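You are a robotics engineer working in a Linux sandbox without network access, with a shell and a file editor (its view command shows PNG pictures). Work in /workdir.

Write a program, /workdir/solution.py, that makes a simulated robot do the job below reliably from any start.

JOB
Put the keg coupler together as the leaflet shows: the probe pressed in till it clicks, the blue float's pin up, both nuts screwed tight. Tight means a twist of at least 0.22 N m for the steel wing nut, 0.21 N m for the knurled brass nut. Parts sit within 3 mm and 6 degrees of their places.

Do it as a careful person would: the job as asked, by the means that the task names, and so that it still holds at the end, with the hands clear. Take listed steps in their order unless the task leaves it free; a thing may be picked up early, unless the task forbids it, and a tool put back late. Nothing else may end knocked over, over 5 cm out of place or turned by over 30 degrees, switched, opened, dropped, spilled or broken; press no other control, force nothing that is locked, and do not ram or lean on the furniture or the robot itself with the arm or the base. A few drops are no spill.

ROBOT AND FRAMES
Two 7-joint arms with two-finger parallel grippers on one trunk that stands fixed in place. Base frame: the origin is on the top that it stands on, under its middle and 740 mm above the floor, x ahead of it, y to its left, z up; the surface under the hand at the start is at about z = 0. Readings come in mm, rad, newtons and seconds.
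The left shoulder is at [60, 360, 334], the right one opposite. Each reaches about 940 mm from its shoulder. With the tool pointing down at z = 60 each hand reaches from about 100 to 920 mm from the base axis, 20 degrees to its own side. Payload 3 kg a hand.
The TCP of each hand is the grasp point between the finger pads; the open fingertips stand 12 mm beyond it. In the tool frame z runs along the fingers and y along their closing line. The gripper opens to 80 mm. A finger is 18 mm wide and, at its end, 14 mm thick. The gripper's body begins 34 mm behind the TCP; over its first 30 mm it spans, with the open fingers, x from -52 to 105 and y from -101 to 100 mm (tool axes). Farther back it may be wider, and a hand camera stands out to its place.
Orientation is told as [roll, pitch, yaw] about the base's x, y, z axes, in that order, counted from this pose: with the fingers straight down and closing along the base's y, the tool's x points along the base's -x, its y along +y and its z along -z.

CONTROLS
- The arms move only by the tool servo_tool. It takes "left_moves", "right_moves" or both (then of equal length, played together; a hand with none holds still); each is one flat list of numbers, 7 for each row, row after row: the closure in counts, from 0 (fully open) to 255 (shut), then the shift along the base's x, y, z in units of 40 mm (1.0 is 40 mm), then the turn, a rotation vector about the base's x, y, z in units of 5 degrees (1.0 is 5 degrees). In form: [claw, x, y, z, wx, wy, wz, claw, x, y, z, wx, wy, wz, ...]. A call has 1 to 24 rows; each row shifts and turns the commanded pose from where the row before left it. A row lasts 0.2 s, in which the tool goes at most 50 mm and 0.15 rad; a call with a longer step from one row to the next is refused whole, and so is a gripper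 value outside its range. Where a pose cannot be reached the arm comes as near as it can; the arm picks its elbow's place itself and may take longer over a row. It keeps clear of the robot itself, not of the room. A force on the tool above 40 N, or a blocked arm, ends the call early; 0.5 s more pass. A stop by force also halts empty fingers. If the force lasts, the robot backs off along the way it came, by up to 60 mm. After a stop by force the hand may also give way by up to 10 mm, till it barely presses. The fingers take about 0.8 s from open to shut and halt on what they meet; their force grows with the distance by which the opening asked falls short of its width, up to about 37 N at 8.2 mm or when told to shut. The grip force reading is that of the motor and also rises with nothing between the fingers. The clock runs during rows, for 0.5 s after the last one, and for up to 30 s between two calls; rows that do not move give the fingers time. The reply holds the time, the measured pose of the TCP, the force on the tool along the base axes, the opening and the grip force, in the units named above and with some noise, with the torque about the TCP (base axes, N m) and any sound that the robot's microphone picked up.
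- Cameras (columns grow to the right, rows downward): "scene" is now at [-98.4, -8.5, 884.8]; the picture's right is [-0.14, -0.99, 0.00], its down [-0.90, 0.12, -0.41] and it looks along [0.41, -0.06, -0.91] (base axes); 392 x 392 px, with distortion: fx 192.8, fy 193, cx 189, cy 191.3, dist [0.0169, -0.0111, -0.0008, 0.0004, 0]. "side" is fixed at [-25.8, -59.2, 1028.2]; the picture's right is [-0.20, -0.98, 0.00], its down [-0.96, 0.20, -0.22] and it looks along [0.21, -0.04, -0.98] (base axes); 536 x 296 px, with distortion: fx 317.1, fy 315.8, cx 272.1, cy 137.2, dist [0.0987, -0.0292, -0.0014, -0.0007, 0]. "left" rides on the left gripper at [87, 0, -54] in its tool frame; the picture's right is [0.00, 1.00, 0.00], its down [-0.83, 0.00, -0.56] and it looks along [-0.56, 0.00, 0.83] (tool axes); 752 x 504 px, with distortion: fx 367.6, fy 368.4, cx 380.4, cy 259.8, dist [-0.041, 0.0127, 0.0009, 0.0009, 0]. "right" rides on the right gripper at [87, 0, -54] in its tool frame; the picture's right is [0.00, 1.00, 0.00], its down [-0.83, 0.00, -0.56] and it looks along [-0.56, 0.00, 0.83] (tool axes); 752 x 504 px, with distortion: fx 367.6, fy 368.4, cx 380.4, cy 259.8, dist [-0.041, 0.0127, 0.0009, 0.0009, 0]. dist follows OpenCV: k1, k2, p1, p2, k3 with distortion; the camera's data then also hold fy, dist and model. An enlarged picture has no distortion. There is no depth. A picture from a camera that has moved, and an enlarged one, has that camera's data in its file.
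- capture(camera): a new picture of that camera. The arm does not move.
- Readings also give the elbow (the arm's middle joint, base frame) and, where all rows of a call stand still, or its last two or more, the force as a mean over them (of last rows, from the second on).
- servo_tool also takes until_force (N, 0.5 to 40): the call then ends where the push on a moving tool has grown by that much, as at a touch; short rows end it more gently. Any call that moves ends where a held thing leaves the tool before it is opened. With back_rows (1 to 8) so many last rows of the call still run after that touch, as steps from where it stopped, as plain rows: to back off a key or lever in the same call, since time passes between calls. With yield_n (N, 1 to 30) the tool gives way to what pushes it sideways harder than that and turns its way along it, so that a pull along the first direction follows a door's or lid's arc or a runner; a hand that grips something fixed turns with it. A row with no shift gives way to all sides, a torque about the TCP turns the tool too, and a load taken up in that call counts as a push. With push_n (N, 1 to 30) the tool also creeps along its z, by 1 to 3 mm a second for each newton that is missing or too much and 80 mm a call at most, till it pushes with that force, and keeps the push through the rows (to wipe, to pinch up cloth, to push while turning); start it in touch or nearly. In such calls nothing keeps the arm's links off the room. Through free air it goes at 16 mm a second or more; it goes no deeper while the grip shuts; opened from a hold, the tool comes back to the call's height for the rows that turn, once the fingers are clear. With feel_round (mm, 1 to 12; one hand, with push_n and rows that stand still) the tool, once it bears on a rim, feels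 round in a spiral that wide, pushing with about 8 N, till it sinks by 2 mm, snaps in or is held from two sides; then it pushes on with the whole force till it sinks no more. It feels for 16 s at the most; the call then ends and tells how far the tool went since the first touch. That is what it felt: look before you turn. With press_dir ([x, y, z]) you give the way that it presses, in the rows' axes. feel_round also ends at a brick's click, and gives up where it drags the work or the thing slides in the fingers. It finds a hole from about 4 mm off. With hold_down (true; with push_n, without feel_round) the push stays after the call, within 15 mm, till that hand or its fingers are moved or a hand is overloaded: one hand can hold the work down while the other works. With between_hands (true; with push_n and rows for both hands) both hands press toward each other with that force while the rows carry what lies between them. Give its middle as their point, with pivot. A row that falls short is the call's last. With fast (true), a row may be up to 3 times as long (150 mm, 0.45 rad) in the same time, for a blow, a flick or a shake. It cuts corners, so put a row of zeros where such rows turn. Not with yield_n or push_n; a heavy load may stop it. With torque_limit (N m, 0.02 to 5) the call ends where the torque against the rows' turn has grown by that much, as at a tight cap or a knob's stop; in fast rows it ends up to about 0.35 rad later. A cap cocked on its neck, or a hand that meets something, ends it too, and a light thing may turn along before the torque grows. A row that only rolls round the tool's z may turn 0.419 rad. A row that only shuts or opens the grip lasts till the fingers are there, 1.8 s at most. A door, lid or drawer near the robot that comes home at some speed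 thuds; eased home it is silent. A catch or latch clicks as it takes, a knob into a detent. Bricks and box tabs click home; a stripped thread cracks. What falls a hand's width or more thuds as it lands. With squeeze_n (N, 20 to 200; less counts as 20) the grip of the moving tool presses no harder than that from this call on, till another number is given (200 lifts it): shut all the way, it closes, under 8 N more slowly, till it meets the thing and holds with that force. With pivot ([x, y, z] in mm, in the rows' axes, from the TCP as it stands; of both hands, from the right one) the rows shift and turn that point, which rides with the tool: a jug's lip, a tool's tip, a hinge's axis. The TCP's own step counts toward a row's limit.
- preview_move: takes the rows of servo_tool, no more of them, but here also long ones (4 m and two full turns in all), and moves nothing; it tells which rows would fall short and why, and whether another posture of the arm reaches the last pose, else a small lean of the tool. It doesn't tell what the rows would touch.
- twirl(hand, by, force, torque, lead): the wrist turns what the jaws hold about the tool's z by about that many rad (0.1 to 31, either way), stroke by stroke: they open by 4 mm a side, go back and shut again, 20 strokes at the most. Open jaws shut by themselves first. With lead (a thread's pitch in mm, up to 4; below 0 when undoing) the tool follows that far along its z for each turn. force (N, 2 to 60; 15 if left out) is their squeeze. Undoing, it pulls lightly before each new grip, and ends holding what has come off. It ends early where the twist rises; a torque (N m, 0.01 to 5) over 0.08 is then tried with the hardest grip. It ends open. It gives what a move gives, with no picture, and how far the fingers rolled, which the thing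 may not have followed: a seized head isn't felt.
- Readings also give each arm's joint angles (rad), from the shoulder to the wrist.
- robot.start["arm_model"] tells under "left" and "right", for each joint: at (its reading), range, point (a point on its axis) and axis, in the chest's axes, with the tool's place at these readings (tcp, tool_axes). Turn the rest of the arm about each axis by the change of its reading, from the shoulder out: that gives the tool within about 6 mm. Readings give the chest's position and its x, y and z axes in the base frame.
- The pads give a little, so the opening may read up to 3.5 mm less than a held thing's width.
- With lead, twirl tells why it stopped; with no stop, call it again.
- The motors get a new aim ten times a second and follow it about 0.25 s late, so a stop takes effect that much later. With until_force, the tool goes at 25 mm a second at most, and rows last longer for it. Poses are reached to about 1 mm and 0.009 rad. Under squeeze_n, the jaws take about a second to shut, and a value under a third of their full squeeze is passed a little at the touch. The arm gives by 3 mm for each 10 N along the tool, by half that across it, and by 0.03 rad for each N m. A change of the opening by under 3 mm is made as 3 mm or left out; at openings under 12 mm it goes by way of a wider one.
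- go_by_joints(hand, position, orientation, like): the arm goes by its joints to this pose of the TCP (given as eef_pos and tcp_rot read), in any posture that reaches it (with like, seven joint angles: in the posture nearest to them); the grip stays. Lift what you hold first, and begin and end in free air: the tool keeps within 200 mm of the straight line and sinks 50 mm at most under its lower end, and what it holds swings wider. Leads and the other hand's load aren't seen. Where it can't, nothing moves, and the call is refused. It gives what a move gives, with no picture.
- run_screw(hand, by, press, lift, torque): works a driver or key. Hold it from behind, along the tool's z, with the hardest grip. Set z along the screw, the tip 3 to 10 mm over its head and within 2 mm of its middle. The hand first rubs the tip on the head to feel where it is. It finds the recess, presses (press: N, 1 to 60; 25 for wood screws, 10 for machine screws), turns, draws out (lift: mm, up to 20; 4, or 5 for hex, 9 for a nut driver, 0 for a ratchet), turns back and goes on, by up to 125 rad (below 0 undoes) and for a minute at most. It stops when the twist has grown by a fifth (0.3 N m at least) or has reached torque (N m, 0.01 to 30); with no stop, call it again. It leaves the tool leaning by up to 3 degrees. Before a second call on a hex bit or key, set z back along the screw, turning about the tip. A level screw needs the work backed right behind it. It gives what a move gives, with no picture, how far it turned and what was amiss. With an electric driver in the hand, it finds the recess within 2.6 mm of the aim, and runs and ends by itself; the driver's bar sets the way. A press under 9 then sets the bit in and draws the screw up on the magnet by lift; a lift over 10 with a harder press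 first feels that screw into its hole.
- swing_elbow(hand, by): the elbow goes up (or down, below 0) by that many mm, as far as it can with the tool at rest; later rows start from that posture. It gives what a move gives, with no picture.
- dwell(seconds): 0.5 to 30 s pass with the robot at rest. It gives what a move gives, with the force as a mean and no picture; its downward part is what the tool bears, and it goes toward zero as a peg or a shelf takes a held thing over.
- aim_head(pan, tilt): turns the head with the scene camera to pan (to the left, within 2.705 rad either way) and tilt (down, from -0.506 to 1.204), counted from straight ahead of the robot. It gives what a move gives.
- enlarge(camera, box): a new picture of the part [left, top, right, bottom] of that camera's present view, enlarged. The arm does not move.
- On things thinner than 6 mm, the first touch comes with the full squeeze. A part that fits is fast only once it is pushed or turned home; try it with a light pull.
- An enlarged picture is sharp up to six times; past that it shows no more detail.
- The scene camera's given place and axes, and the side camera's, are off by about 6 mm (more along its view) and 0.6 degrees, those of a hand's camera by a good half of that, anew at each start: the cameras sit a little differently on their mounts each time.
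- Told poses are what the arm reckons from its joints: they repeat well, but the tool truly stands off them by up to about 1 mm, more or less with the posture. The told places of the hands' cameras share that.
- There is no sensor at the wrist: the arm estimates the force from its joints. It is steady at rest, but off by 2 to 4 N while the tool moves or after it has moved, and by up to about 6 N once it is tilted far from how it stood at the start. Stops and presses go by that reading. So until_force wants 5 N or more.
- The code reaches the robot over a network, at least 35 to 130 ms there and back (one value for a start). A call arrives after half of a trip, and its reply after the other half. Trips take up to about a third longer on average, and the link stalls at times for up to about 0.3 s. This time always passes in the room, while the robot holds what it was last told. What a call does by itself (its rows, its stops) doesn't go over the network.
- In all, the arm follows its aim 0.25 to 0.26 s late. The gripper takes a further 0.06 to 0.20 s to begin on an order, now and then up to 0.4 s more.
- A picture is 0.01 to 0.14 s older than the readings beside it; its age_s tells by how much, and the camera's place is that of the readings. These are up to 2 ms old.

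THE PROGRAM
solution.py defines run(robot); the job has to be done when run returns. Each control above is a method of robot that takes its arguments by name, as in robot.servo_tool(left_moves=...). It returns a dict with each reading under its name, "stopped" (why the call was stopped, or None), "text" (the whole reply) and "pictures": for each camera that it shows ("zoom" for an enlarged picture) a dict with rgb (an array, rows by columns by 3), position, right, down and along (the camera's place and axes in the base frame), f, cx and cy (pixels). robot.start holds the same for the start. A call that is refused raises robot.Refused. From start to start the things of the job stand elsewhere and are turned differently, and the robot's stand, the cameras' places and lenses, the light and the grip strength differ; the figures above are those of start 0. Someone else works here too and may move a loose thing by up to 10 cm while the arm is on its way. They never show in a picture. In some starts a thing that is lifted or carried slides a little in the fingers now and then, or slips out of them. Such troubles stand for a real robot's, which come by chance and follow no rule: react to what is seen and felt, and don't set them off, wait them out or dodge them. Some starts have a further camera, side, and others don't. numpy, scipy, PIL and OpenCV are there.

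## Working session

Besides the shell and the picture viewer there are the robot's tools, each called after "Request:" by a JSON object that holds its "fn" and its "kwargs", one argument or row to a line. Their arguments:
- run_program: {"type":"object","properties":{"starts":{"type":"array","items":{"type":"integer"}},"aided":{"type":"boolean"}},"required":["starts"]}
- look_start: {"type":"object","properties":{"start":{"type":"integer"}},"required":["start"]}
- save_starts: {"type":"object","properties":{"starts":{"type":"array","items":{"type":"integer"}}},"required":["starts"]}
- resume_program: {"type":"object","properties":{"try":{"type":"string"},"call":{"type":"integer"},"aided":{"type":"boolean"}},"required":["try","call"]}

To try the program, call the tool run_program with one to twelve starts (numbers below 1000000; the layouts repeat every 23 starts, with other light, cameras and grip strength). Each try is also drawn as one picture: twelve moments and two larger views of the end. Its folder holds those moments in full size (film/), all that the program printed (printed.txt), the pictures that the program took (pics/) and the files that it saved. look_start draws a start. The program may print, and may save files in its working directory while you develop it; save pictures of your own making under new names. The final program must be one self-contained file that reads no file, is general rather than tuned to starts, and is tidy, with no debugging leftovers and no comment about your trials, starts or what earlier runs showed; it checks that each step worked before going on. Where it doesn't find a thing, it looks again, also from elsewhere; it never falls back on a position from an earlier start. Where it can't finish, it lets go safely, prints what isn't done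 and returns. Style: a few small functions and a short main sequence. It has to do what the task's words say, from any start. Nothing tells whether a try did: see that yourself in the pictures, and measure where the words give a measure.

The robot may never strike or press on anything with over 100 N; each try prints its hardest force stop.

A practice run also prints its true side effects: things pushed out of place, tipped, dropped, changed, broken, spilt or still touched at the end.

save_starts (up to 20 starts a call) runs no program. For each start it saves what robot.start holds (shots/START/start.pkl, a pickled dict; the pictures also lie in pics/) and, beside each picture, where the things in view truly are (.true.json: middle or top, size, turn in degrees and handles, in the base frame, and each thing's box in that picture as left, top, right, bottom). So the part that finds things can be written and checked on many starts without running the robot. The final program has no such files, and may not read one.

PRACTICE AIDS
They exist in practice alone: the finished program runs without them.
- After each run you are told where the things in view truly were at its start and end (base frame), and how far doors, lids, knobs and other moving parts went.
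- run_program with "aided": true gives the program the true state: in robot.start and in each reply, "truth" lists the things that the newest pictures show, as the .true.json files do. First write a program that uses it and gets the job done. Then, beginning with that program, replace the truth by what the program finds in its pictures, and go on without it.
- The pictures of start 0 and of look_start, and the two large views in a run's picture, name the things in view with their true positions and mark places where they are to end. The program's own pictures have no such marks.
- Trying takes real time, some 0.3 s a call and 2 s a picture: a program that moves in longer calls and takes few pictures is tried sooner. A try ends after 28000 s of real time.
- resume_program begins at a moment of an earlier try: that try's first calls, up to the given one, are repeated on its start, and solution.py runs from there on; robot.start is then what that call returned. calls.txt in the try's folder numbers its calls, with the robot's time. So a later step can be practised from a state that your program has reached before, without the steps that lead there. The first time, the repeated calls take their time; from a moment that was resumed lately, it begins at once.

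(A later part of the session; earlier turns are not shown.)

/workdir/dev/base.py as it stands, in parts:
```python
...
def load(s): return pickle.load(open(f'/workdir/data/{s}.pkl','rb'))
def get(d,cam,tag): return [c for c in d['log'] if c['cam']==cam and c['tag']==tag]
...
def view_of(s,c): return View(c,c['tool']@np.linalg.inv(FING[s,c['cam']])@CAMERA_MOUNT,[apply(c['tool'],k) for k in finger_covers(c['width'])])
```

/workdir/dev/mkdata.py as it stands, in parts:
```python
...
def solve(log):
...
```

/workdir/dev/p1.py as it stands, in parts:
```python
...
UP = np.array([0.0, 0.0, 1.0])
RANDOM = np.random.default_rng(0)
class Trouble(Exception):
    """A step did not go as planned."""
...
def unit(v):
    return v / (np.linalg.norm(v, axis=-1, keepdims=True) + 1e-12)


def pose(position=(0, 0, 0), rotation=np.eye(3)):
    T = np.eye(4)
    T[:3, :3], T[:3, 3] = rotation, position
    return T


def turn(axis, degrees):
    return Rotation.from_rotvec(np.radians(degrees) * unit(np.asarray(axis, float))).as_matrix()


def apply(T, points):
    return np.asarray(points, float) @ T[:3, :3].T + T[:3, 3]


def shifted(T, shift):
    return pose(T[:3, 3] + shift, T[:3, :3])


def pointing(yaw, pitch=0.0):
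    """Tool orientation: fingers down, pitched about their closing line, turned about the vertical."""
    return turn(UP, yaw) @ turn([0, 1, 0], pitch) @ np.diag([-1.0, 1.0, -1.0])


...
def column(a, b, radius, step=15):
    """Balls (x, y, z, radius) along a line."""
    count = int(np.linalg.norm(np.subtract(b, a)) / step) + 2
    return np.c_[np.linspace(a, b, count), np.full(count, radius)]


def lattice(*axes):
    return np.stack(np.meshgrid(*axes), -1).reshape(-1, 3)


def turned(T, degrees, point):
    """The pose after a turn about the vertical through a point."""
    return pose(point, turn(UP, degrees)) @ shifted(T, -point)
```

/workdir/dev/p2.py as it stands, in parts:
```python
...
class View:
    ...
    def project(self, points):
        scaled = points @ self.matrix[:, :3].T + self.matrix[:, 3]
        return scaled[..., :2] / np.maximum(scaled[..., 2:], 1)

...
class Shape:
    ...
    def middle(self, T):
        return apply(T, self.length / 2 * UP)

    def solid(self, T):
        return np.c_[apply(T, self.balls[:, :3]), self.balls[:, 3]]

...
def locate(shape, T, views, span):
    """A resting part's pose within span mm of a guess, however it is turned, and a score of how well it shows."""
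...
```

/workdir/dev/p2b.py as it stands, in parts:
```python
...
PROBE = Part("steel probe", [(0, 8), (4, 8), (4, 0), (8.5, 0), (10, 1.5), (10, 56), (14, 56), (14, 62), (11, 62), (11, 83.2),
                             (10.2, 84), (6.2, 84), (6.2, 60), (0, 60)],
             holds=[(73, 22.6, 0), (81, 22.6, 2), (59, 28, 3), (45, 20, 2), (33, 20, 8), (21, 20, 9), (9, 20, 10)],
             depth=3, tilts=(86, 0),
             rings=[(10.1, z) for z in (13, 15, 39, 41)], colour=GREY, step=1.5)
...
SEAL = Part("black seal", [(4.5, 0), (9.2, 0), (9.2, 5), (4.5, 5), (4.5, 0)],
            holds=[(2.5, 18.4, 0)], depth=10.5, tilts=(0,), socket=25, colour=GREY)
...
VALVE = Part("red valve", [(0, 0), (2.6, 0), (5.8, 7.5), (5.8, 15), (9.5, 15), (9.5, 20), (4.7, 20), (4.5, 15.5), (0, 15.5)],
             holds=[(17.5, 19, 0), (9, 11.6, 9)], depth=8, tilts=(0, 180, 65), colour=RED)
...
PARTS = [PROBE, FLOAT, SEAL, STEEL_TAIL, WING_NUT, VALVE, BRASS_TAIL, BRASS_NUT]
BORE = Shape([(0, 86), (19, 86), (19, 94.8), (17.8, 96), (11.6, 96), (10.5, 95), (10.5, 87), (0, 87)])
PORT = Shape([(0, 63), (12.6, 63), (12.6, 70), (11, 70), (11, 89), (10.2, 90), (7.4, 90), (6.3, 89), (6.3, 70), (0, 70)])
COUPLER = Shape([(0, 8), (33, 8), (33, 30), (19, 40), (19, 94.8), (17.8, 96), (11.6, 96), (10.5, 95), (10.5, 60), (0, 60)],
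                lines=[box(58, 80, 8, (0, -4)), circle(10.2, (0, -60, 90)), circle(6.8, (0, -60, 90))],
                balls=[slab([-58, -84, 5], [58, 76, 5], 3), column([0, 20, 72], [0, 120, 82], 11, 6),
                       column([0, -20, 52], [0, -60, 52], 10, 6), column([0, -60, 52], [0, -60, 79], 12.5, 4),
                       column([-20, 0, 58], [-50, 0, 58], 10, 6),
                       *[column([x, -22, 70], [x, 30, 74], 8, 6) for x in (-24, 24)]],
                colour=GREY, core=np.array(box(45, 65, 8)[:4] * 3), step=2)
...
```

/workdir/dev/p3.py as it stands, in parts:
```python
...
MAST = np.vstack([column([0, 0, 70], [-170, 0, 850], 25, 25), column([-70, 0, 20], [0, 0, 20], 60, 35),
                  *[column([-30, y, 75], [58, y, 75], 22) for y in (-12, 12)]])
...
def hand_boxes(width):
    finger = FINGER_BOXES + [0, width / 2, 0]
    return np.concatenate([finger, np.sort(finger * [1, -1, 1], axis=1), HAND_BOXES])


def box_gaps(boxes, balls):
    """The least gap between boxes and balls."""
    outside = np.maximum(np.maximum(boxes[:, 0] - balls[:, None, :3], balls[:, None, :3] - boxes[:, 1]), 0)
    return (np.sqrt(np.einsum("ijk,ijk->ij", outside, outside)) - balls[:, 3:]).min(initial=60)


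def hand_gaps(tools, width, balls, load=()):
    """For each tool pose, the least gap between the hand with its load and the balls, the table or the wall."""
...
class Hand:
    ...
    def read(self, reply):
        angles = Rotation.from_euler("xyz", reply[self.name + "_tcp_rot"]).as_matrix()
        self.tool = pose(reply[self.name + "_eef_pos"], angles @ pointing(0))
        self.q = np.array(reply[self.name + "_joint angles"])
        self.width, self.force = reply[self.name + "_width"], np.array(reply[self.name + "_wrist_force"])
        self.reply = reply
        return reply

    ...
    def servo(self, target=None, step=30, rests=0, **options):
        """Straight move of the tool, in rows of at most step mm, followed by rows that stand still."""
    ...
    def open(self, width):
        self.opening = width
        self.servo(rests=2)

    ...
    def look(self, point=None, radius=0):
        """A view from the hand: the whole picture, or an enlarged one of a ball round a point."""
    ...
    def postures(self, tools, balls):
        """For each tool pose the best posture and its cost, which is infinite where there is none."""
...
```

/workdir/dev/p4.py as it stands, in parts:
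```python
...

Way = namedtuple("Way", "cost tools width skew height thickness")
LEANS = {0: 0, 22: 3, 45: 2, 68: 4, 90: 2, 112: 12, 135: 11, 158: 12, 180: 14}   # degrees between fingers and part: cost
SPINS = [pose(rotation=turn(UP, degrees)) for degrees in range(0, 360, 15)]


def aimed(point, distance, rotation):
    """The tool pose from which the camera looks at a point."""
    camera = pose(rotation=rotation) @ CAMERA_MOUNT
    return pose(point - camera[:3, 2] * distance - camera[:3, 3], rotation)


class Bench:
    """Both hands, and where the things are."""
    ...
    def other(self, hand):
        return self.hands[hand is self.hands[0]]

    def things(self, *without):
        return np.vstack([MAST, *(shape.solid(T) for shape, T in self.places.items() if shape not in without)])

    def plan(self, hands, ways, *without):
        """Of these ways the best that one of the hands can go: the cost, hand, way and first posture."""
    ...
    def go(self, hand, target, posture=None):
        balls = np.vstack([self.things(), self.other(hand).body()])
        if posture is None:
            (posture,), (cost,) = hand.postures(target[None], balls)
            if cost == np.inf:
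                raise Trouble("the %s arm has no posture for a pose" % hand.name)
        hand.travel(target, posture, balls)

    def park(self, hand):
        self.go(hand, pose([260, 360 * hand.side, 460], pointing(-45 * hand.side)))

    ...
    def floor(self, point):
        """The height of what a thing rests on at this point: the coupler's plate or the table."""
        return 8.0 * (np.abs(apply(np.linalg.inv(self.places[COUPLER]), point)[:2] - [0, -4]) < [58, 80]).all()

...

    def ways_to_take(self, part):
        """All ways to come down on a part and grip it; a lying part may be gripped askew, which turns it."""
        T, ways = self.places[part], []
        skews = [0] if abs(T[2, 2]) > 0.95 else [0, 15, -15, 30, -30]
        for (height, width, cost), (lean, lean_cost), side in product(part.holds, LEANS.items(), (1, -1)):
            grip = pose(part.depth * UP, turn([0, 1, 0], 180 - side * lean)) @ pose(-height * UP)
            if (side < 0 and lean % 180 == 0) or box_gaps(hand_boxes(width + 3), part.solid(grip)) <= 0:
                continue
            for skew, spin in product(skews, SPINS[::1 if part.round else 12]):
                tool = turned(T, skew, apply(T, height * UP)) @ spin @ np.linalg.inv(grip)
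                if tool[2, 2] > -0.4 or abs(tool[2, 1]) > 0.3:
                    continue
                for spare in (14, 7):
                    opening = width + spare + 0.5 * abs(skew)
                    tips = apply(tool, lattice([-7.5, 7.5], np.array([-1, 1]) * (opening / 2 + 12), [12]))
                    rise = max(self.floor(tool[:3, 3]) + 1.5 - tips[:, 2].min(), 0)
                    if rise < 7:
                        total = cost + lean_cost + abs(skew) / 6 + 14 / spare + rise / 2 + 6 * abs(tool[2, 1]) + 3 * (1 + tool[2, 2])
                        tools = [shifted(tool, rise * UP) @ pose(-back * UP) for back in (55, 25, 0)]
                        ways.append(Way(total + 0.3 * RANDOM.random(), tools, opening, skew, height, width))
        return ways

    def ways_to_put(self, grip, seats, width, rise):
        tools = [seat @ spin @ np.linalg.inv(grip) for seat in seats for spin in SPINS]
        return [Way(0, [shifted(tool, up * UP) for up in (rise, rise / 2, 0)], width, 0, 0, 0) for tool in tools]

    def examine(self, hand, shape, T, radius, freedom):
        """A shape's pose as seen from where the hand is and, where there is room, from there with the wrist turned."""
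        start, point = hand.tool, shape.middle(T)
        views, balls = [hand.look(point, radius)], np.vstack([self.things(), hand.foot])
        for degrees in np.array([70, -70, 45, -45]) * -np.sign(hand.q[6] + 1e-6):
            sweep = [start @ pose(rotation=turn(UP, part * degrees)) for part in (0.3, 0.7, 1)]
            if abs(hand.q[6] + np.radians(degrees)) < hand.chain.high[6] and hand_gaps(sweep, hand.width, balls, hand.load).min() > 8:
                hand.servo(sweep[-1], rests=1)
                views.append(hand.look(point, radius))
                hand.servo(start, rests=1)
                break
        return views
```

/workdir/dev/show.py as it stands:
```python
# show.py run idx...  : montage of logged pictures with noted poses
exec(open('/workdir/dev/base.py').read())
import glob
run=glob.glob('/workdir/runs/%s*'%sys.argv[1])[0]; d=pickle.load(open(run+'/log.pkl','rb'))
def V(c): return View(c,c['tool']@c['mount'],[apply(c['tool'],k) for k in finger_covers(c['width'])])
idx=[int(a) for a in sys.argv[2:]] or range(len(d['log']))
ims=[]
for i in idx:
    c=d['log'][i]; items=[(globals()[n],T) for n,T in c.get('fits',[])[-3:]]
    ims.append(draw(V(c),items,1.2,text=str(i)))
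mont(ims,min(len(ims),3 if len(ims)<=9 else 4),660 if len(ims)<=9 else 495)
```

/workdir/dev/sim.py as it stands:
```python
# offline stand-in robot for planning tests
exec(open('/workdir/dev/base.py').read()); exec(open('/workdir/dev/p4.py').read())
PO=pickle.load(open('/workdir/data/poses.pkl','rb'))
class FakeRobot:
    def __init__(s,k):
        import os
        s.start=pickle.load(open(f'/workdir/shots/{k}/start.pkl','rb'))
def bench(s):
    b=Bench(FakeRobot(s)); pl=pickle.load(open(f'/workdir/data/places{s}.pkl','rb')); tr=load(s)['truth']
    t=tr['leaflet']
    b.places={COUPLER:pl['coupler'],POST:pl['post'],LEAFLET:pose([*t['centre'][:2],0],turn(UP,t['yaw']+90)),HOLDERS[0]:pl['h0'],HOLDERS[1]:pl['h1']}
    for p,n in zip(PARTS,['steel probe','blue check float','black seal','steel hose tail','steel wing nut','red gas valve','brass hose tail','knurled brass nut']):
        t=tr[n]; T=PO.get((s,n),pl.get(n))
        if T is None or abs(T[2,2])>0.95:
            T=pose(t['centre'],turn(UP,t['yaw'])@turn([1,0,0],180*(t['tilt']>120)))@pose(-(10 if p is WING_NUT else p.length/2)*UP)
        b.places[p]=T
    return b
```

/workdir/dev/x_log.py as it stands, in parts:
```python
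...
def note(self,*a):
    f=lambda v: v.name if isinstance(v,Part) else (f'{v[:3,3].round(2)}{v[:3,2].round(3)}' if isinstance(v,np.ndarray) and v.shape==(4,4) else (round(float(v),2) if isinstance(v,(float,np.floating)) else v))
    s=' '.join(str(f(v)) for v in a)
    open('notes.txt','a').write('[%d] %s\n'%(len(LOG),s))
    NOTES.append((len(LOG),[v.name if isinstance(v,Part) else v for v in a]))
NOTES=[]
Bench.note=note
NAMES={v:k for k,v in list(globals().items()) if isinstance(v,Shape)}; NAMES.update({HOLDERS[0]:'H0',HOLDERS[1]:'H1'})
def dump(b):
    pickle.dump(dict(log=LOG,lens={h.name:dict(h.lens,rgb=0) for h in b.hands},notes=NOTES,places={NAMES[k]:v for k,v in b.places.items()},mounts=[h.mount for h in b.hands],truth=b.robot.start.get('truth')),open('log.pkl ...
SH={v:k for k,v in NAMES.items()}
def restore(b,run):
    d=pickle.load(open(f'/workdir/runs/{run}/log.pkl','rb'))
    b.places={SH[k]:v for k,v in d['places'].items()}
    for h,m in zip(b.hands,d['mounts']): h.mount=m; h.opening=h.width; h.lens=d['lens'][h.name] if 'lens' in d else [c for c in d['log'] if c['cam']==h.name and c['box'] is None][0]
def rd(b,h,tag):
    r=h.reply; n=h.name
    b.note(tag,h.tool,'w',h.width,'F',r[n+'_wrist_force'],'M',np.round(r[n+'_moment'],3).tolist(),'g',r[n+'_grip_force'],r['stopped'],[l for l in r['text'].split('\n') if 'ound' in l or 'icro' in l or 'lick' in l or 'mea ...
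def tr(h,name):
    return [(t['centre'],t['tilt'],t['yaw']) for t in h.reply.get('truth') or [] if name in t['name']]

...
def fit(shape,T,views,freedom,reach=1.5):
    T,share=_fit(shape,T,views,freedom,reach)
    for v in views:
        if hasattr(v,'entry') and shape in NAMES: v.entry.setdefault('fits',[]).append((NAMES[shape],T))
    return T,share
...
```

View /tmp/m.png

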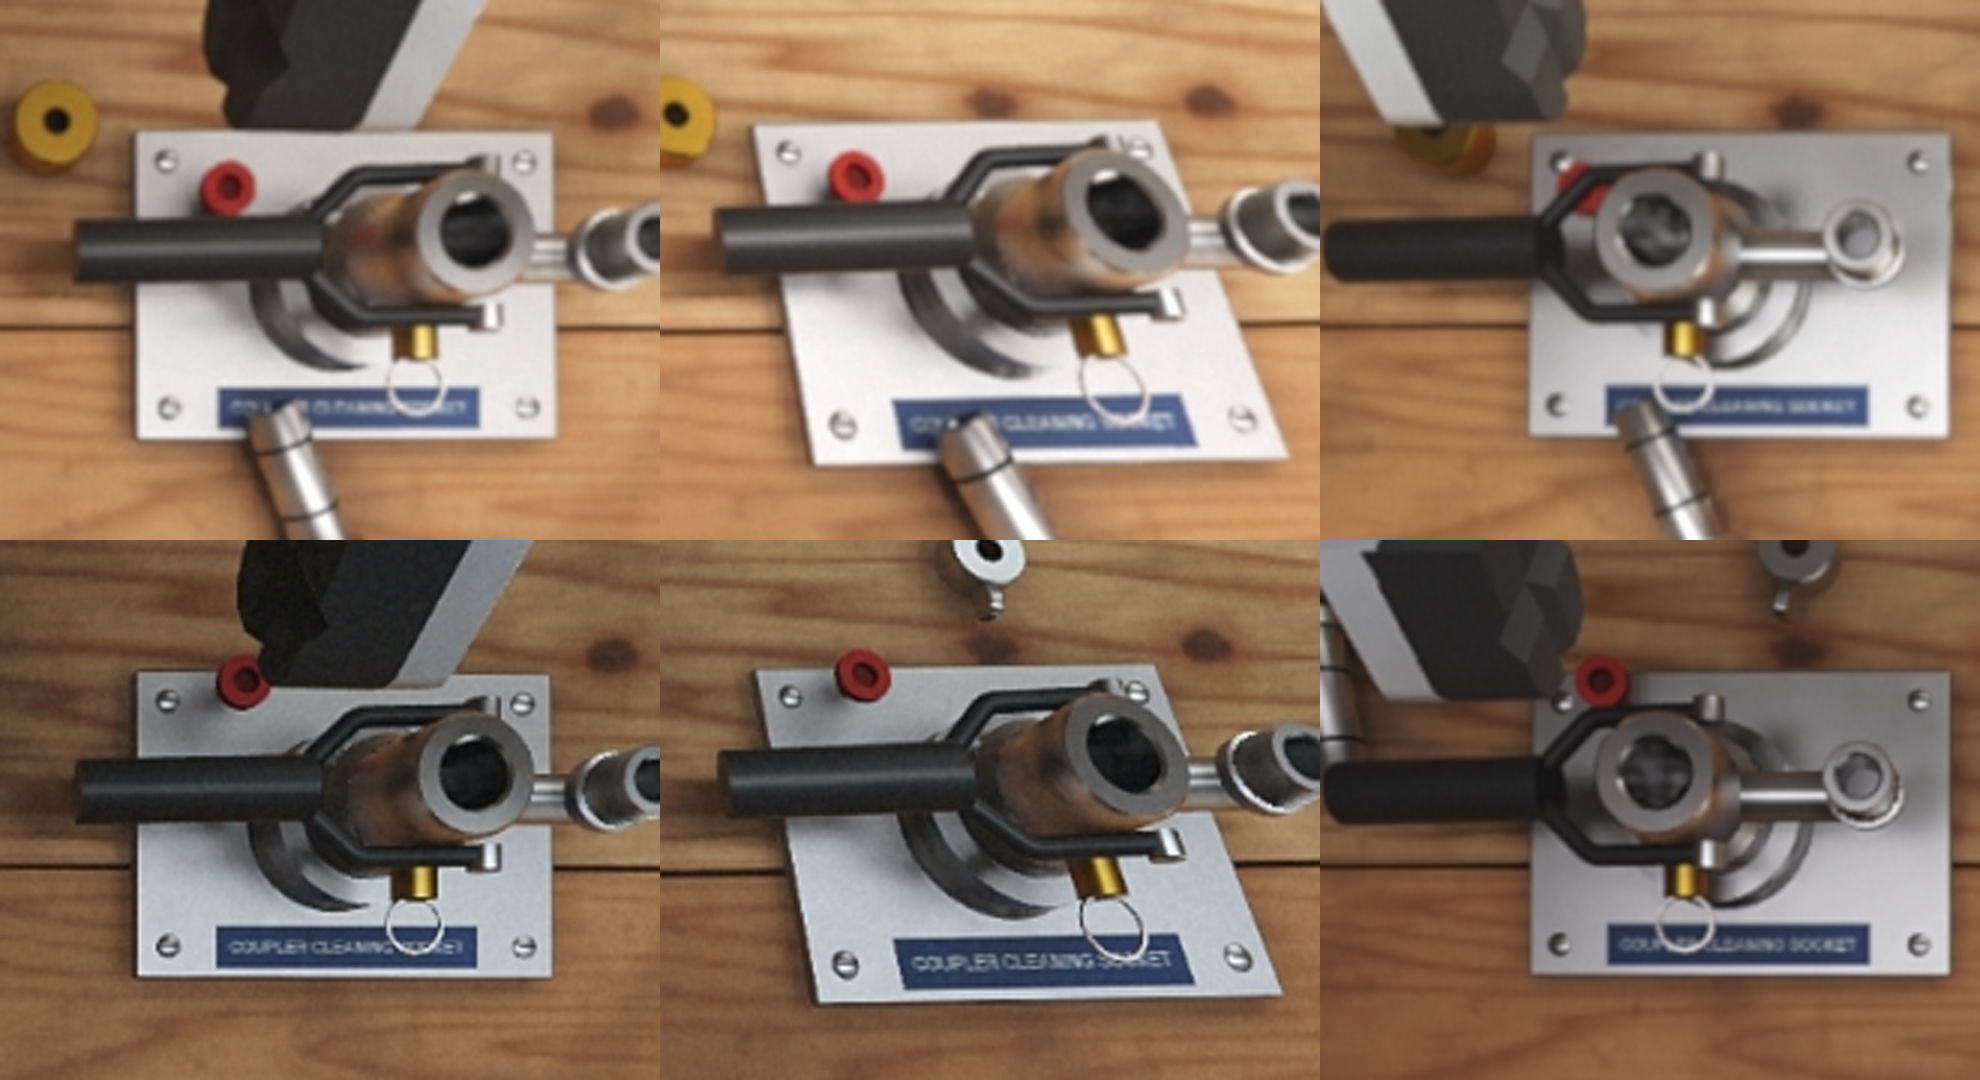

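```bash
cd /workdir/dev && cat > /tmp/v.py <<'E'
exec(open('/workdir/dev/sim.py').read())
s=8; d=load(s); b=bench(s); C=b.places[COUPLER]
def tri(obs):
    A=np.zeros((3,3)); r=np.zeros(3)
    for (cam,tag),(U,V) in obs:
        c=get(d,cam,tag)[0]; v=view_of(s,c); u=v.project(apply(C,[0,20,40])).astype(int)
        x0,y0=max(u[0]-110,0),max(u[1]-90,0)
        px=np.array([x0+219-(U-1)/3,y0+179-(V-1)/3])
        K=np.array([[c['f'],0,c['cx']],[0,c['fy'],c['cy']],[0,0,1]])
        px=cv2.undistortPoints(px[None,None],K,np.array(c['dist'],float),P=K)[0,0]
        ray=unit(np.linalg.solve(v.matrix[:,:3],[*px,1])); P=np.eye(3)-np.outer(ray,ray); A+=P; r+=P@v.eye
    return apply(np.linalg.inv(C),np.linalg.solve(A,r))
a,bb,c=('left','down'),('left','ahead'),('right','down')
for n,p,q in (('hinge near',(490,315),(1707-1320,313)),('hinge far',(488,168),(1710-1320,168)),('bend near',(365,312),(1595-1320,312)),('bend far',(360,175),(1598-1320,176)),
   ('handle start top edge',(322,222),(1540-1320,220)),('handle start low edge',(322,283),(1540-1320,282)),('handle end hi',(78,222),(1330-1320,222)),('handle end lo',(78,282),(1330-1320,282)),('ring',(415,378),(1682-1320,375))):
    print(n,tri([(a,p),(c,q)]))
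for s,p in ((6,VALVE),(8,VALVE)):
    b=bench(s); th=b.things(p); C=b.places[COUPLER]
    for w in b.ways_to_take(p):
        T=w.tools[-1]; lean=np.degrees(np.arccos(np.clip(-T[2,2],-1,1)))
        if 40<lean<70 and T[0,2]<-0.6 and w.width==26:
            g=np.array([hand_gaps([T],w.width,k[None])[0] for k in th[np.linalg.norm(th[:,:3]-T[:3,3],axis=1)<200]])
            k=th[np.linalg.norm(th[:,:3]-T[:3,3],axis=1)<200][g.argmin()]
            print(s,round(lean),T[:3,0],T[:3,1],g.min().round(1),apply(np.linalg.inv(C),k[:3]),k[3],apply(np.linalg.inv(T),k[:3]))
E
OMP_NUM_THREADS=1 python3 /tmp/v.py
```

```text
hinge near [-22.44 -12.14  83.57]
hinge far [ 23.08 -12.44  82.49]
bend near [-21.21  24.6   78.54]
bend far [22.24 24.85 76.36]
handle start top edge [ 6.23 40.39 83.27]
handle start low edge [-12.76  40.34  82.95]
handle end hi [  8.13 113.37  72.91]
handle end lo [-10.98 113.33  72.61]
ring [-40.14   0.82  64.76]
6 45 [-0.69  0.13  0.71] [0.19 0.98 0.  ] 0.0 [26.04 20.27 24.5 ] 0.0 [ -0.96 -28.62   8.43]
6 45 [-0.71 -0.05  0.71] [-0.07  1.    0.  ] 0.3 [26.04 20.27 30.  ] 0.0 [  8.18 -27.74   9.78]
6 45 [-0.67 -0.23  0.71] [-0.33  0.95  0.  ] 3.1 [198.36  82.88 126.8 ] 0.0 [ -48.09  -22.25 -183.38]
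6 45 [-0.64  0.31  0.71] [0.44 0.9  0.  ] -8.0 [ 24. -22.  70.] 8.0 [ 14.24 -66.47 -40.73]
6 45 [ 0.64 -0.31 -0.71] [-0.44 -0.9   0.  ] -12.0 [ 0. -0.  8.] 0.0 [ 7.54 57.15 25.17]
6 45 [ 0.69 -0.13 -0.71] [-0.19 -0.98  0.  ] -12.0 [ 0. -0.  8.] 0.0 [-2.75 53.44 35.47]
6 45 [ 0.71  0.05 -0.71] [ 0.07 -1.    0.  ] -12.0 [ 0. -0.  8.] 0.0 [-12.02  46.09  44.74]
6 45 [ 0.67  0.23 -0.71] [ 0.33 -0.95  0.  ] -12.0 [ 0. -0.  8.] 0.0 [-19.62  35.6   52.34]
8 45 [-0.66  0.26  0.71] [0.37 0.93 0.  ] -17.9 [218.92  79.19 132.62] 25.0 [ -26.58   98.93 -170.47]
8 45 [-0.7   0.09  0.71] [0.12 0.99 0.  ] -12.0 [218.92  79.19 132.62] 25.0 [ -41.19   58.03 -185.08]
8 45 [-0.7  -0.1   0.71] [-0.14  0.99  0.  ] -22.2 [218.92  79.19 132.62] 25.0 [ -47.82   13.18 -191.71]
8 45 [-0.65 -0.28  0.71] [-0.39  0.92  0.  ] -24.0 [218.92  79.19 132.62] 25.0 [ -46.02  -32.57 -189.9 ]
8 45 [ 0.65  0.28 -0.71] [ 0.39 -0.92  0.  ] -24.0 [218.92  79.19 132.62] 25.0 [  46.02   32.57 -189.9 ]
8 45 [ 0.66 -0.26 -0.71] [-0.37 -0.93  0.  ] -17.9 [218.92  79.19 132.62] 25.0 [  26.58  -98.93 -170.47]
8 45 [ 0.7  -0.09 -0.71] [-0.12 -0.99  0.  ] -12.0 [0. 0. 8.] 0.0 [-17.51  47.24  49.86]
8 45 [ 0.7   0.1  -0.71] [ 0.14 -0.99  0.  ] -22.2 [218.92  79.19 132.62] 25.0 [  47.82  -13.18 -191.71]
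```

```bash
cd /workdir && cut -c1-150 runs/014_start5/calls.txt | sed -n '1,3p;30,70p'; cat runs/014_start5/notes.txt; cat runs/014_start5/printed.txt | head -40
```

```text
1 1.4 s servo_tool
2 2.7 s servo_tool
3 5.1 s servo_tool
30 43.1 s enlarge
31 44.2 s enlarge
32 44.4 s enlarge
33 46.9 s go_by_joints
34 48.9 s go_by_joints
35 50.5 s go_by_joints
36 52.5 s go_by_joints
37 54.1 s servo_tool
38 54.3 s enlarge
39 57.2 s servo_tool
40 57.3 s enlarge
41 60.4 s servo_tool
42 61.6 s servo_tool
43 63.1 s servo_tool
44 64.5 s servo_tool
45 66.2 s servo_tool
46 66.3 s enlarge
[0] plan 6.86 [222.7   25.96  18.94][ 0.05 -0.04 -1.  ] 36.6 [ 1.57  0.22 -0.35  2.64  0.05  0.31  1.89]
[0] route right 3 0.2
[0] hover [222.7  25.8  73.9][ 0.05 -0.04 -1.  ] w 36.8 F [-1.3, -1.0, 1.1] M [-0.03, -0.05, 0.06] g 0.0 None ['left_mean force: [0.82, -0.21, 1.2]', 'right_mean force: [-1.26, -1.02, 1.06]']
[2] fit [167.72  72.83   9.7 ][ 0.76 -0.65  0.08] 0.69
[2] fit [167.44  72.65  10.81][ 0.76 -0.65  0.07] 0.67
[2] fit [167.73  72.93  10.14][ 0.75 -0.65  0.07] 0.66
[2] down [222.4  25.4  18.7][ 0.05 -0.05 -1.  ] w 36.8 F [-1.1, 0.6, 0.9] M [-0.07, -0.18, 0.08] g 0.1 None []
[2] closed [222.3  25.5  18.9][ 0.05 -0.05 -1.  ] w 21.1 F [-1.3, 0.8, 1.2] M [-0.08, -0.18, 0.09] g 30.2 None ['left_mean force: [0.86, -0.17, 1.13]', 'right_mean force: [-1.11, 0.67, 1.01]']
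[2] grip [72.72  0.12  3.97][-1. -0. -0.]
[2] lifted [223.2  25.4  99. ][ 0.05 -0.05 -1.  ] w 21.1 F [-1.6, -1.1, -0.4] M [0.08, -0.2, -0.07] g 29.5 None ['left_mean force: [0.83, -0.15, 1.16]', 'right_mean force: [-1.87, -0.87, 0.19]']
[3] grip [72.45 -0.48  4.15][-1.    0.01 -0.01] 0.64
[3] plan 3.58 [332.76 -52.33 126.87][-0.86  0.5  -0.01] [ 2.27 -1.28 -1.9   2.29  0.15  1.28 -2.02]
time_s: 64.5
left_eef_pos: [260.0, 360.0, 460.0]
left_tcp_rot: [-0.005, 0.0, -0.785]
left_wrist_force: [0.9, -0.2, 1.1]
left_mean force: [0.86, -0.17, 1.13]
left_moment: [0.16, 0.11, -0.03]
left_width: 80.0
left_grip_force: 0.1
left_joint angles: [-0.007, -1.162, 0.002, 2.602, 0.005, 1.707, -0.791]
left_elbow: [-197.2, 358.0, 535.1]
right_eef_pos: [222.3, 25.5, 18.9]
right_tcp_rot: [-0.004, -0.066, -0.714]
right_wrist_force: [-1.3, 0.8, 1.2]
right_mean force: [-1.11, 0.67, 1.01]
right_moment: [-0.08, -0.18, 0.09]
right_width: 21.1
right_grip_force: 30.2
right_joint angles: [1.491, 0.405, -0.243, 2.599, 0.201, 0.182, 1.78]
right_elbow: [95.9, -164.1, 593.0]
right joints allow a turn about the tool's z of: [0.873, -6.283]
chest position: [0.0, 0.0, 334.0]
chest axes: [[1.0, 0.0, 0.0], [0.0, 1.0, 0.0], [0.0, 0.0, 1.0]]
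head pan, tilt: [0.021, 1.148]
Traceback (most recent call last):
  File "solution.py", line 847, in run
    b.go(R,shifted(tool,70*UP),q); R.servo(rests=2); rd(b,R,'above')
    ~~~~^^^^^^^^^^^^^^^^^^^^^^^^^
  File "solution.py", line 667, in go
    hand.travel(target, posture, balls)
    ~~~~~~~~~~~^^^^^^^^^^^^^^^^^^^^^^^^
  File "solution.py", line 608, in travel
    for q in self.route(goal, balls):
             ~~~~~~~~~~^^^^^^^^^^^^^
  File "solution.py", line 822, in route
    t=time.time(); r=_route(self,goal,balls)
                     ~~~~~~^^^^^^^^^^^^^^^^^
```

```bash
cd /workdir/dev && python3 - <<'E'
import re
s=open('p4.py').read()
a=s.index('    def ways_to_take'); 
s=s[:a]+'''    def ways_to_take(self, part):
        """All ways to come down on a part and grip it; a lying part may be gripped askew, which turns it."""
        T, ways = self.places[part], []
        upright = abs(T[2, 2]) > 0.95
        heading = np.degrees(np.arctan2(*T[1::-1, 0 if upright else 2]))
        turns = product(range(0, 360, 9), [0]) if upright else product([0, 180], [0, 15, -15, 30, -30])
        for (yaw, skew), pitch, (height, thickness, cost) in product(turns, range(-60, 61, 10), part.holds):
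            point = apply(T, height * UP)
            tool = pose(point, pointing(heading + yaw + skew, pitch)) @ pose(-part.depth * UP)
            grip = np.linalg.inv(tool) @ turned(T, skew, point)
            room = box_gaps(hand_boxes(thickness + 4), part.solid(grip))
            cost += np.interp(-grip[2, 2], *LEAN_COST) - min(grip[0, 2], 0) * 2 + abs(skew) / 6 + abs(pitch) / 30
            for spare in (14, 7) if room > 0 else ():
                width = thickness + spare + 0.5 * abs(skew)
                tips = apply(tool, lattice([-7.5, 7.5], [0], [12]))
                rise = max(self.floor(point) + 1.5 - tips[:, 2].min(), 0)
                if rise < 7:
                    tools = [shifted(tool, rise * UP) @ pose(-back * UP) for back in (55, 25, 0)]
                    ways.append(Way(cost + 14 / spare + rise / 2 + 0.3 * RANDOM.random(), tools, width, thickness, skew))
        return ways

    def ways_to_put(self, grip, seats, width, rise):
        tools = [seat @ pose(rotation=turn(UP, yaw)) @ np.linalg.inv(grip) for seat in seats for yaw in range(0, 360, 10)]
        return [Way(0, [shifted(tool, up * UP) for up in (rise, rise / 2, 0)], width, 0, 0) for tool in tools]

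    def examine(self, hand, point, radius):
        """Views of a place from where the hand is and, where there is room, from there with the wrist turned."""
        start, views, balls = hand.tool, [hand.look(point, radius)], np.vstack([self.things(), hand.foot])
        for degrees in np.array([70, -70, 45, -45]) * -np.sign(hand.q[6] + 0.8):
            sweep = [start @ pose(rotation=turn(UP, part * degrees)) for part in (0.3, 0.7, 1)]
            reachable = hand.chain.low[6] < hand.q[6] + np.radians(degrees) < hand.chain.high[6]
            if reachable and hand_gaps(sweep, hand.width, balls, hand.load).min() > 8:
                hand.servo(sweep[-1], rests=1)
                views.append(hand.look(point, radius))
                hand.servo(start, rests=1)
                break
        return views
'''
s=s.replace('''Way = namedtuple("Way", "cost tools width skew height thickness")
LEANS = {0: 0, 22: 3, 45: 2, 68: 4, 90: 2, 112: 12, 135: 11, 158: 12, 180: 14}   # degrees between fingers and part: cost
SPINS = [pose(rotation=turn(UP, degrees)) for degrees in range(0, 360, 15)]
''','''Way = namedtuple("Way", "cost tools width thickness skew")
LEAN_COST = [-1, -0.4, -0.1, 0.95, 1], [14, 12, 3, 2, 0]    # by the cosine of the angle between fingers and part
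''')
open('p4.py','w').write(s)
s=open('p2b.py').read()
s=s.replace('''column([0, 20, 72], [0, 120, 82], 11, 6),''','''column([0, 45, 81], [0, 108, 74], 11.5, 6),''')
s=s.replace('''*[column([x, -22, 70], [x, 30, 74], 8, 6) for x in (-24, 24)]]''','''*[column([x, 25, 78], end, 6, 5) for x in (-23, 23) for end in ([x, -13, 82], [0, 42, 81])]]''')
s=s.replace('column([-20, 0, 58], [-50, 0, 58], 10, 6)','column([-20, 0, 62], [-48, 0, 62], 11, 6)')
open('p2b.py','w').write(s)
E
cat > /tmp/e.py <<'E'
exec(open('/workdir/dev/sim.py').read())
for s in map(int,sys.argv[1:]):
    b=bench(s); out=[]; t=time.time()
    for h in b.hands:
        h.tool=pose([260, 360 * h.side, 460], pointing(-45 * h.side)); h.q=h.postures(h.tool[None],MAST)[0][0]
    for p,z,y in zip(PARTS,(40,100,124,124,117,75,92,82),(0,0,0,0,0,-60,-60,-60)):
        c,h,w,q=b.plan(b.hands,b.ways_to_take(p),p)
        if h is None: out.append(p.name.split()[-1]+' NONE')
        else:
            G=np.linalg.inv(w.tools[-1])@b.places[p]
            lean=np.degrees(np.arctan2(G[0,2],-G[2,2]))
            gap=hand_gaps(w.tools,w.width,b.things(p)).min()
            if c>7 or p is PROBE: out.append('%s %.0f %s h%d l%d s%d w%d g%d'%(p.name.split()[-1],c,h.name[0],np.linalg.inv(G)[2,3],lean,w.skew,w.width-w.thickness,gap))
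        b.places[p]=b.places[COUPLER]@pose([0,y,z])
    print(s,round(time.time()-t),' | '.join(out),flush=True)
E
export OMP_NUM_THREADS=1; (python3 /tmp/e.py 0 2 4 6 8 10 12 14 16 18 20 22 > /tmp/a.txt 2>&1 &  python3 /tmp/e.py 1 3 5 7 9 11 13 15 17 19 21 > /tmp/b.txt 2>&1; wait); sort -n /tmp/a.txt /tmp/b.txt
```

```text
0 8 probe 17 l h82 l-46 s30 w29 g6
1 6 probe 14 r h74 l-45 s-30 w29 g19
2 7 probe 19 l h21 l86 s15 w21 g7 | valve 23 l h4 l159 s0 w14 g9
3 5 probe 5 r h73 l86 s0 w14 g40 | nut 19 l h17 l19 s0 w14 g1
4 5 probe 7 l h44 l96 s0 w14 g17
5 7 probe 8 l h73 l-76 s0 w14 g15
6 8 probe 7 l h73 l77 s0 w14 g12 | valve NONE
7 5 probe 10 r h44 l95 s-15 w21 g12
8 7 probe 5 r h73 l86 s0 w14 g35 | valve 14 l h25 l19 s0 w7 g3
9 6 probe 12 r h45 l86 s0 w7 g4
10 6 probe 7 l h74 l-67 s0 w14 g16
11 5 probe 13 r h73 l75 s30 w29 g5 | float 9 r h15 l99 s0 w14 g15
12 5 probe 8 l h73 l76 s0 w7 g6
13 7 probe 5 l h73 l85 s0 w14 g27
14 6 probe 5 r h73 l86 s0 w14 g49
15 8 probe 5 r h72 l95 s0 w14 g21 | nut 9 r h18 l9 s0 w7 g3
16 5 probe 7 r h73 l76 s0 w14 g11
17 7 probe 7 r h73 l-85 s0 w14 g24
18 6 probe 8 r h75 l-46 s0 w14 g10
19 6 probe 12 r h45 l76 s-15 w21 g6
20 6 probe 13 r h73 l86 s30 w29 g9
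21 5 probe 5 r h73 l86 s0 w14 g21
22 6 probe 20 l h8 l96 s15 w21 g5
```

```bash
cd /workdir/dev && python3 - <<'E'
s=open('p2.py').read()
s=s.replace('''    def solid(self, T):''','''    def spun(self, T, like):
        """The pose that looks the same as T and is turned about its axis most like another."""
        spin = T[:3, :3].T @ like[:3, :3]
        degrees = np.degrees(np.arctan2(spin[1, 0] - spin[0, 1], spin[0, 0] + spin[1, 1]))
        return T @ pose(rotation=turn(UP, degrees if self.round else 180 * round(degrees / 180)))

    def solid(self, T):''')
open('p2.py','w').write(s)
s=open('x_log.py').read()
s=s.replace("mounts=[h.mount for h in b.hands]","mounts=[h.mount for h in b.hands],openings=[h.opening for h in b.hands],extra=EXTRA,fitted=[NAMES[k] for k in b.fitted]")
s=s.replace("NOTES=[]","NOTES=[]; EXTRA={}")
s=s.replace("def rd(b,h,tag):","""    EXTRA.update(d.get('extra',{})); b.fitted=[SH[k] for k in d.get('fitted',[])]
    for h,o in zip(b.hands,d.get('openings',[])): h.opening=o
def rd(b,h,tag):""")
s=s.replace("""[l for l in r['text'].split('\\n') if 'ound' in l or 'icro' in l or 'lick' in l or 'mean' in l])""","""r.get(n+'_mean force',''),[l for l in r['text'].split('\\n') if not l.startswith(('left','right','time_s','chest','head'))] or '')""")
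open('x_log.py','w').write(s)
E
cat > p5.py <<'E'


# ---------------------------------------------------------------- handling

class Worker(Bench):
    """Takes parts and puts them in their places."""

    def take(self, part):
        """Grips a part and lifts it; gives the hand and the part's pose in it."""
        for _ in range(3):
            planned = self.places[part]
            cost, hand, way, posture = self.plan(self.hands, self.ways_to_take(part), part)
            if hand is None:
                raise Trouble("no room to grip the " + part.name)
            self.note("take", part, hand.name, cost, way.tools[-1], way.width, way.skew)
            self.park(self.other(hand))
            hand.open(way.width)
            self.go(hand, way.tools[0], posture)
            T, score = locate(part, planned, self.examine(hand, part.middle(planned), part.length / 2 + part.radius + 4), 8)
            self.note("hover", part, planned, T, score)
            if score < 0.35:
                raise Trouble("the %s is not where it was" % part.name)
            T = self.places[part] = part.spun(T, planned)
            if np.abs(part.solid(T) - part.solid(planned)).max() < 4:
                break
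        above, near, tool = T @ np.linalg.inv(planned) @ way.tools
        hand.servo(near, rests=1)
        hand.servo(tool, step=5, rests=1, until_force=10)
        hand.servo(tool, rests=1)
        self.rd(hand, "down")
        hand.open(way.thickness - 2.5 if part is SEAL else 0)
        self.rd(hand, "shut")
        grip = np.linalg.inv(hand.tool) @ turned(T, way.skew, apply(tool, part.depth * UP))
        del self.places[part]
        hand.servo(shifted(hand.tool, 12 * UP), step=6)
        hand.servo(shifted(above, 12 * UP), rests=1)
        self.rd(hand, "lifted")
        self.note("grip", grip)
        return hand, self.held(hand, part, grip)

    def held(self, hand, part, grip):
        """The part's pose in the hand as the camera sees it now."""
        T = hand.tool @ grip
        view = hand.look(part.middle(T), part.length / 2 + part.radius / 2 + 4)
        T, share = fit(part, T, [view], np.diag([2, 2, 2, 0.05, 0.05, 0.05]), 2)
        grip = np.linalg.inv(hand.tool) @ T
        self.note("held", grip, share)
        balls = part.solid(grip)
        hand.load = [[(balls[:, :3] - balls[:, 3:]).min(0), (balls[:, :3] + balls[:, 3:]).max(0)]]
        return grip
E
cat > x1.py <<'E'
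Bench.rd=rd
def run(robot):
    b=Worker(robot); restore(b,'011_start5'); L,R=b.hands
    try:
        b.park(L); C=b.places[COUPLER]
        b.go(R,aimed(apply(C,[0,0,96]),190,pointing(0))); R.servo(rests=1)
        vs=b.examine(R,apply(C,[0,-25,90]),50)
        for sh,T in ((BORE,C),(PORT,C@pose([0,-60,0]))):
            for v in (vs[:1],vs[1:],vs):
                T2,s=fit(sh,T,v,np.diag([3,3,1,0,0,0.001]),3); b.note('fit',NAMES[sh],T2,s)
            EXTRA[NAMES[sh]]=T2
        h,G=b.take(PROBE)
        seat=EXTRA['BORE']@pose(40*UP)
        c,_,way,q=b.plan([h],b.ways_to_put(G,[shifted(seat,15*UP)],40,56)); b.note('put',c,way.tools[-1],q)
        b.go(h,way.tools[0],q); h.servo(way.tools[0],rests=2); rd(b,h,'above')
        h.look()
        G2=b.held(h,PROBE,G)
        like=way.tools[0]@G
        tool=PROBE.spun(seat,like)@np.linalg.inv(G2)
        h.servo(shifted(tool,62*UP),rests=2); h.servo(shifted(tool,62*UP),rests=2); rd(b,h,'entry'); h.look()
        for up in (52,42,32,22,12,6,2,-2):
            h.servo(shifted(tool,up*UP),step=5,rests=2,until_force=8); rd(b,h,'in %d'%up)
            if h.reply['stopped']: break
        h.look()
        h.open(36); rd(b,h,'open'); h.load=[]
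        h.servo(h.tool@pose(-50*UP),rests=1); h.look(); h.look(apply(C,120*UP),40)
        print(tr(h,'probe'))
    finally: dump(b)
E
sed -i 's/cat p1.py p2.py p2b.py p3.py p4.py/cat p1.py p2.py p2b.py p3.py p4.py p5.py/' mk; ./mk x_log.py x1.py
```

```text
(no output)
```

Request:
{"fn": "resume_program", "kwargs": {
  "try": "011_start5",
  "call": 32
}}

```text
start 5: the program ran to its end; ended at 122 s after 53 calls; force stops 0; side effects: coupler leaflet is still touched; picture: runs/015_start5/film.png
truly, at the start (base frame, mm): blue check float middle [313.0, 250.0, 13.0], turned -28.0 degrees; black seal middle [216.0, 144.0, 28.0], turned 81.0 degrees; steel hose tail middle [314.0, -280.0, 43.0], turned 99.0 degrees; red gas valve middle [178.0, -29.0, 10.0], turned 103.0 degrees; brass hose tail middle [322.0, -329.0, 39.0], turned 99.0 degrees; steel probe middle [200.0, 46.0, 13.0], turned -145.0 degrees; steel wing nut middle [476.0, 119.0, 10.0], turned 5.0 degrees; knurled brass nut middle [450.0, -256.0, 10.0], turned 63.0 degrees; leaflet middle [612.0, -263.0, 133.0], turned -92.0 degrees; beer parts holder middle [224.0, 193.0, 16.0], turned -99.0 degrees; gas parts holder middle [314.0, -280.0, 17.0], turned -81.0 degrees; black linen tray middle [440.0, -660.0, 18.0], turned -90.0 degrees
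truly, at the end (base frame, mm): blue check float middle [313.0, 250.0, 13.0], turned -28.0 degrees; black seal middle [216.0, 144.0, 28.0], turned 81.0 degrees; steel hose tail middle [314.0, -280.0, 43.0], turned 99.0 degrees; red gas valve middle [178.0, -29.0, 10.0], turned 103.0 degrees; brass hose tail middle [322.0, -329.0, 39.0], turned 99.0 degrees; steel probe middle [330.0, -50.0, 83.0], turned 2.0 degrees; steel wing nut middle [476.0, 119.0, 10.0], turned 5.0 degrees; knurled brass nut middle [450.0, -256.0, 10.0], turned 63.0 degrees; gas parts holder middle [314.0, -280.0, 17.0], turned -81.0 degrees; leaflet middle [633.0, -269.0, 133.0], turned -96.0 degrees; beer parts holder middle [224.0, 193.0, 16.0], turned -99.0 degrees
[]
```

```bash
cd /workdir/dev && cat ../runs/015_start5/notes.txt; python3 show.py 015
```

```text
[0] route right 2 0.05
[2] fit BORE [330.99 -49.9   -1.27][0. 0. 1.] 0.58
[2] fit BORE [330.47 -49.09  -1.28][0. 0. 1.] 0.58
[2] fit BORE [330.17 -49.82  -0.18][0. 0. 1.] 0.54
[2] fit PORT [ 330.19 -110.03    0.32][0. 0. 1.] 0.57
[2] fit PORT [ 330.47 -109.95   -0.15][0. 0. 1.] 0.56
[2] fit PORT [ 330.29 -110.03    0.23][0. 0. 1.] 0.57
[2] take steel probe left 7.35 [223.24  25.49  18.9 ][-0.13  0.11 -0.98] 36.6 0
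[2] route right 4 1.35
[2] route left 2 0.1
[4] hover steel probe [167.84  73.59  11.18][ 0.75 -0.65  0.07] [167.91  73.21  10.  ][ 0.75 -0.66  0.07] 0.55
[4] down [223.   24.9  18.2][-0.13  0.11 -0.99] w 36.8 F [-1.1, -1.0, 2.2] M [0.13, -0.15, 0.02] g 0.1 None  
[4] shut [223.   24.9  18.2][-0.13  0.11 -0.99] w 21.4 F [-1.0, -1.0, 2.5] M [0.14, -0.15, 0.01] g 29.6 None [-1.05, -0.9, 2.41] 
[4] lifted [230.1  19.   84.4][-0.13  0.11 -0.99] w 21.4 F [0.1, 0.4, 1.1] M [-0.06, -0.08, -0.04] g 30.2 None  
[4] grip [70.87  0.29 20.34][-0.97  0.   -0.24]
[5] held [71.07  0.27 20.33][-0.97 -0.01 -0.24] 0.58
[5] put 1.01 [332.69 -50.81 128.69][-0.91  0.34 -0.24] [ 0.57  0.82  0.27  1.47  0.38  2.08 -2.65]
[5] route left 4 0.5
[5] above [332.5 -51.  184.4][-0.91  0.34 -0.24] w 21.4 F [0.9, -1.6, 0.1] M [0.02, 0.02, -0.34] g 30.1 None [0.74, -1.61, 0.0] 
[7] held [71.26  0.1  20.19][-0.97 -0.   -0.24] 0.68
[7] entry [332.3 -51.3 176.1][-0.91  0.34 -0.24] w 21.4 F [0.5, -2.5, 0.7] M [0.09, -0.03, -0.46] g 30.5 None [0.38, -2.64, 0.89] 
[8] in 52 [332.6 -50.2 166.1][-0.91  0.33 -0.24] w 21.4 F [1.0, -4.0, 0.9] M [0.08, -0.04, -0.52] g 30.0 None [1.06, -4.12, 0.86] 
[8] in 42 [332.7 -51.  155.6][-0.91  0.34 -0.24] w 21.4 F [2.2, -2.4, -0.3] M [0.16, 0.08, -0.35] g 30.4 None [2.16, -2.61, -0.08] 
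[8] in 32 [332.3 -51.  146. ][-0.91  0.34 -0.24] w 21.4 F [1.9, -2.9, 1.1] M [0.02, -0.1, -0.37] g 30.0 None [1.84, -2.84, 0.75] 
[8] in 22 [332.7 -51.2 135.8][-0.91  0.34 -0.24] w 21.4 F [1.2, -2.6, 0.8] M [0.02, -0.06, -0.36] g 30.0 None [0.88, -2.61, 0.79] 
[8] in 12 [332.8 -50.6 125.2][-0.91  0.33 -0.24] w 21.4 F [1.1, -2.0, 0.4] M [0.12, -0.11, -0.3] g 30.2 None [1.35, -2.54, 0.61] 
[8] in 6 [332.6 -50.8 120.5][-0.91  0.33 -0.24] w 21.4 F [1.0, -1.8, 0.3] M [0.0, -0.03, -0.21] g 29.8 None [0.85, -1.88, 0.46] 
[8] in 2 [332.8 -50.5 116.2][-0.91  0.34 -0.24] w 21.4 F [0.9, -4.3, 1.3] M [0.01, -0.19, -0.22] g 29.9 None [1.02, -3.93, 1.1] 
[8] in -2 [332.6 -50.7 115.5][-0.91  0.34 -0.24] w 21.4 F [1.2, -1.7, 3.1] M [-0.03, -0.17, -0.44] g 29.5 stopped in row 2 (left hand): the force on the tool changed by as much as was asked; the commanded pose now lies on the row's line, as far along as the tool got  ["stopped in row 2 (left hand): the force on the tool changed by as much as was asked; the commanded pose now lies on the row's line, as far along as the tool got"]
[9] open [332.5 -50.7 115.4][-0.91  0.34 -0.24] w 36.5 F [0.9, -2.0, 1.2] M [-0.01, -0.11, -0.36] g 0.1 None [0.98, -2.03, 1.25] 
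```

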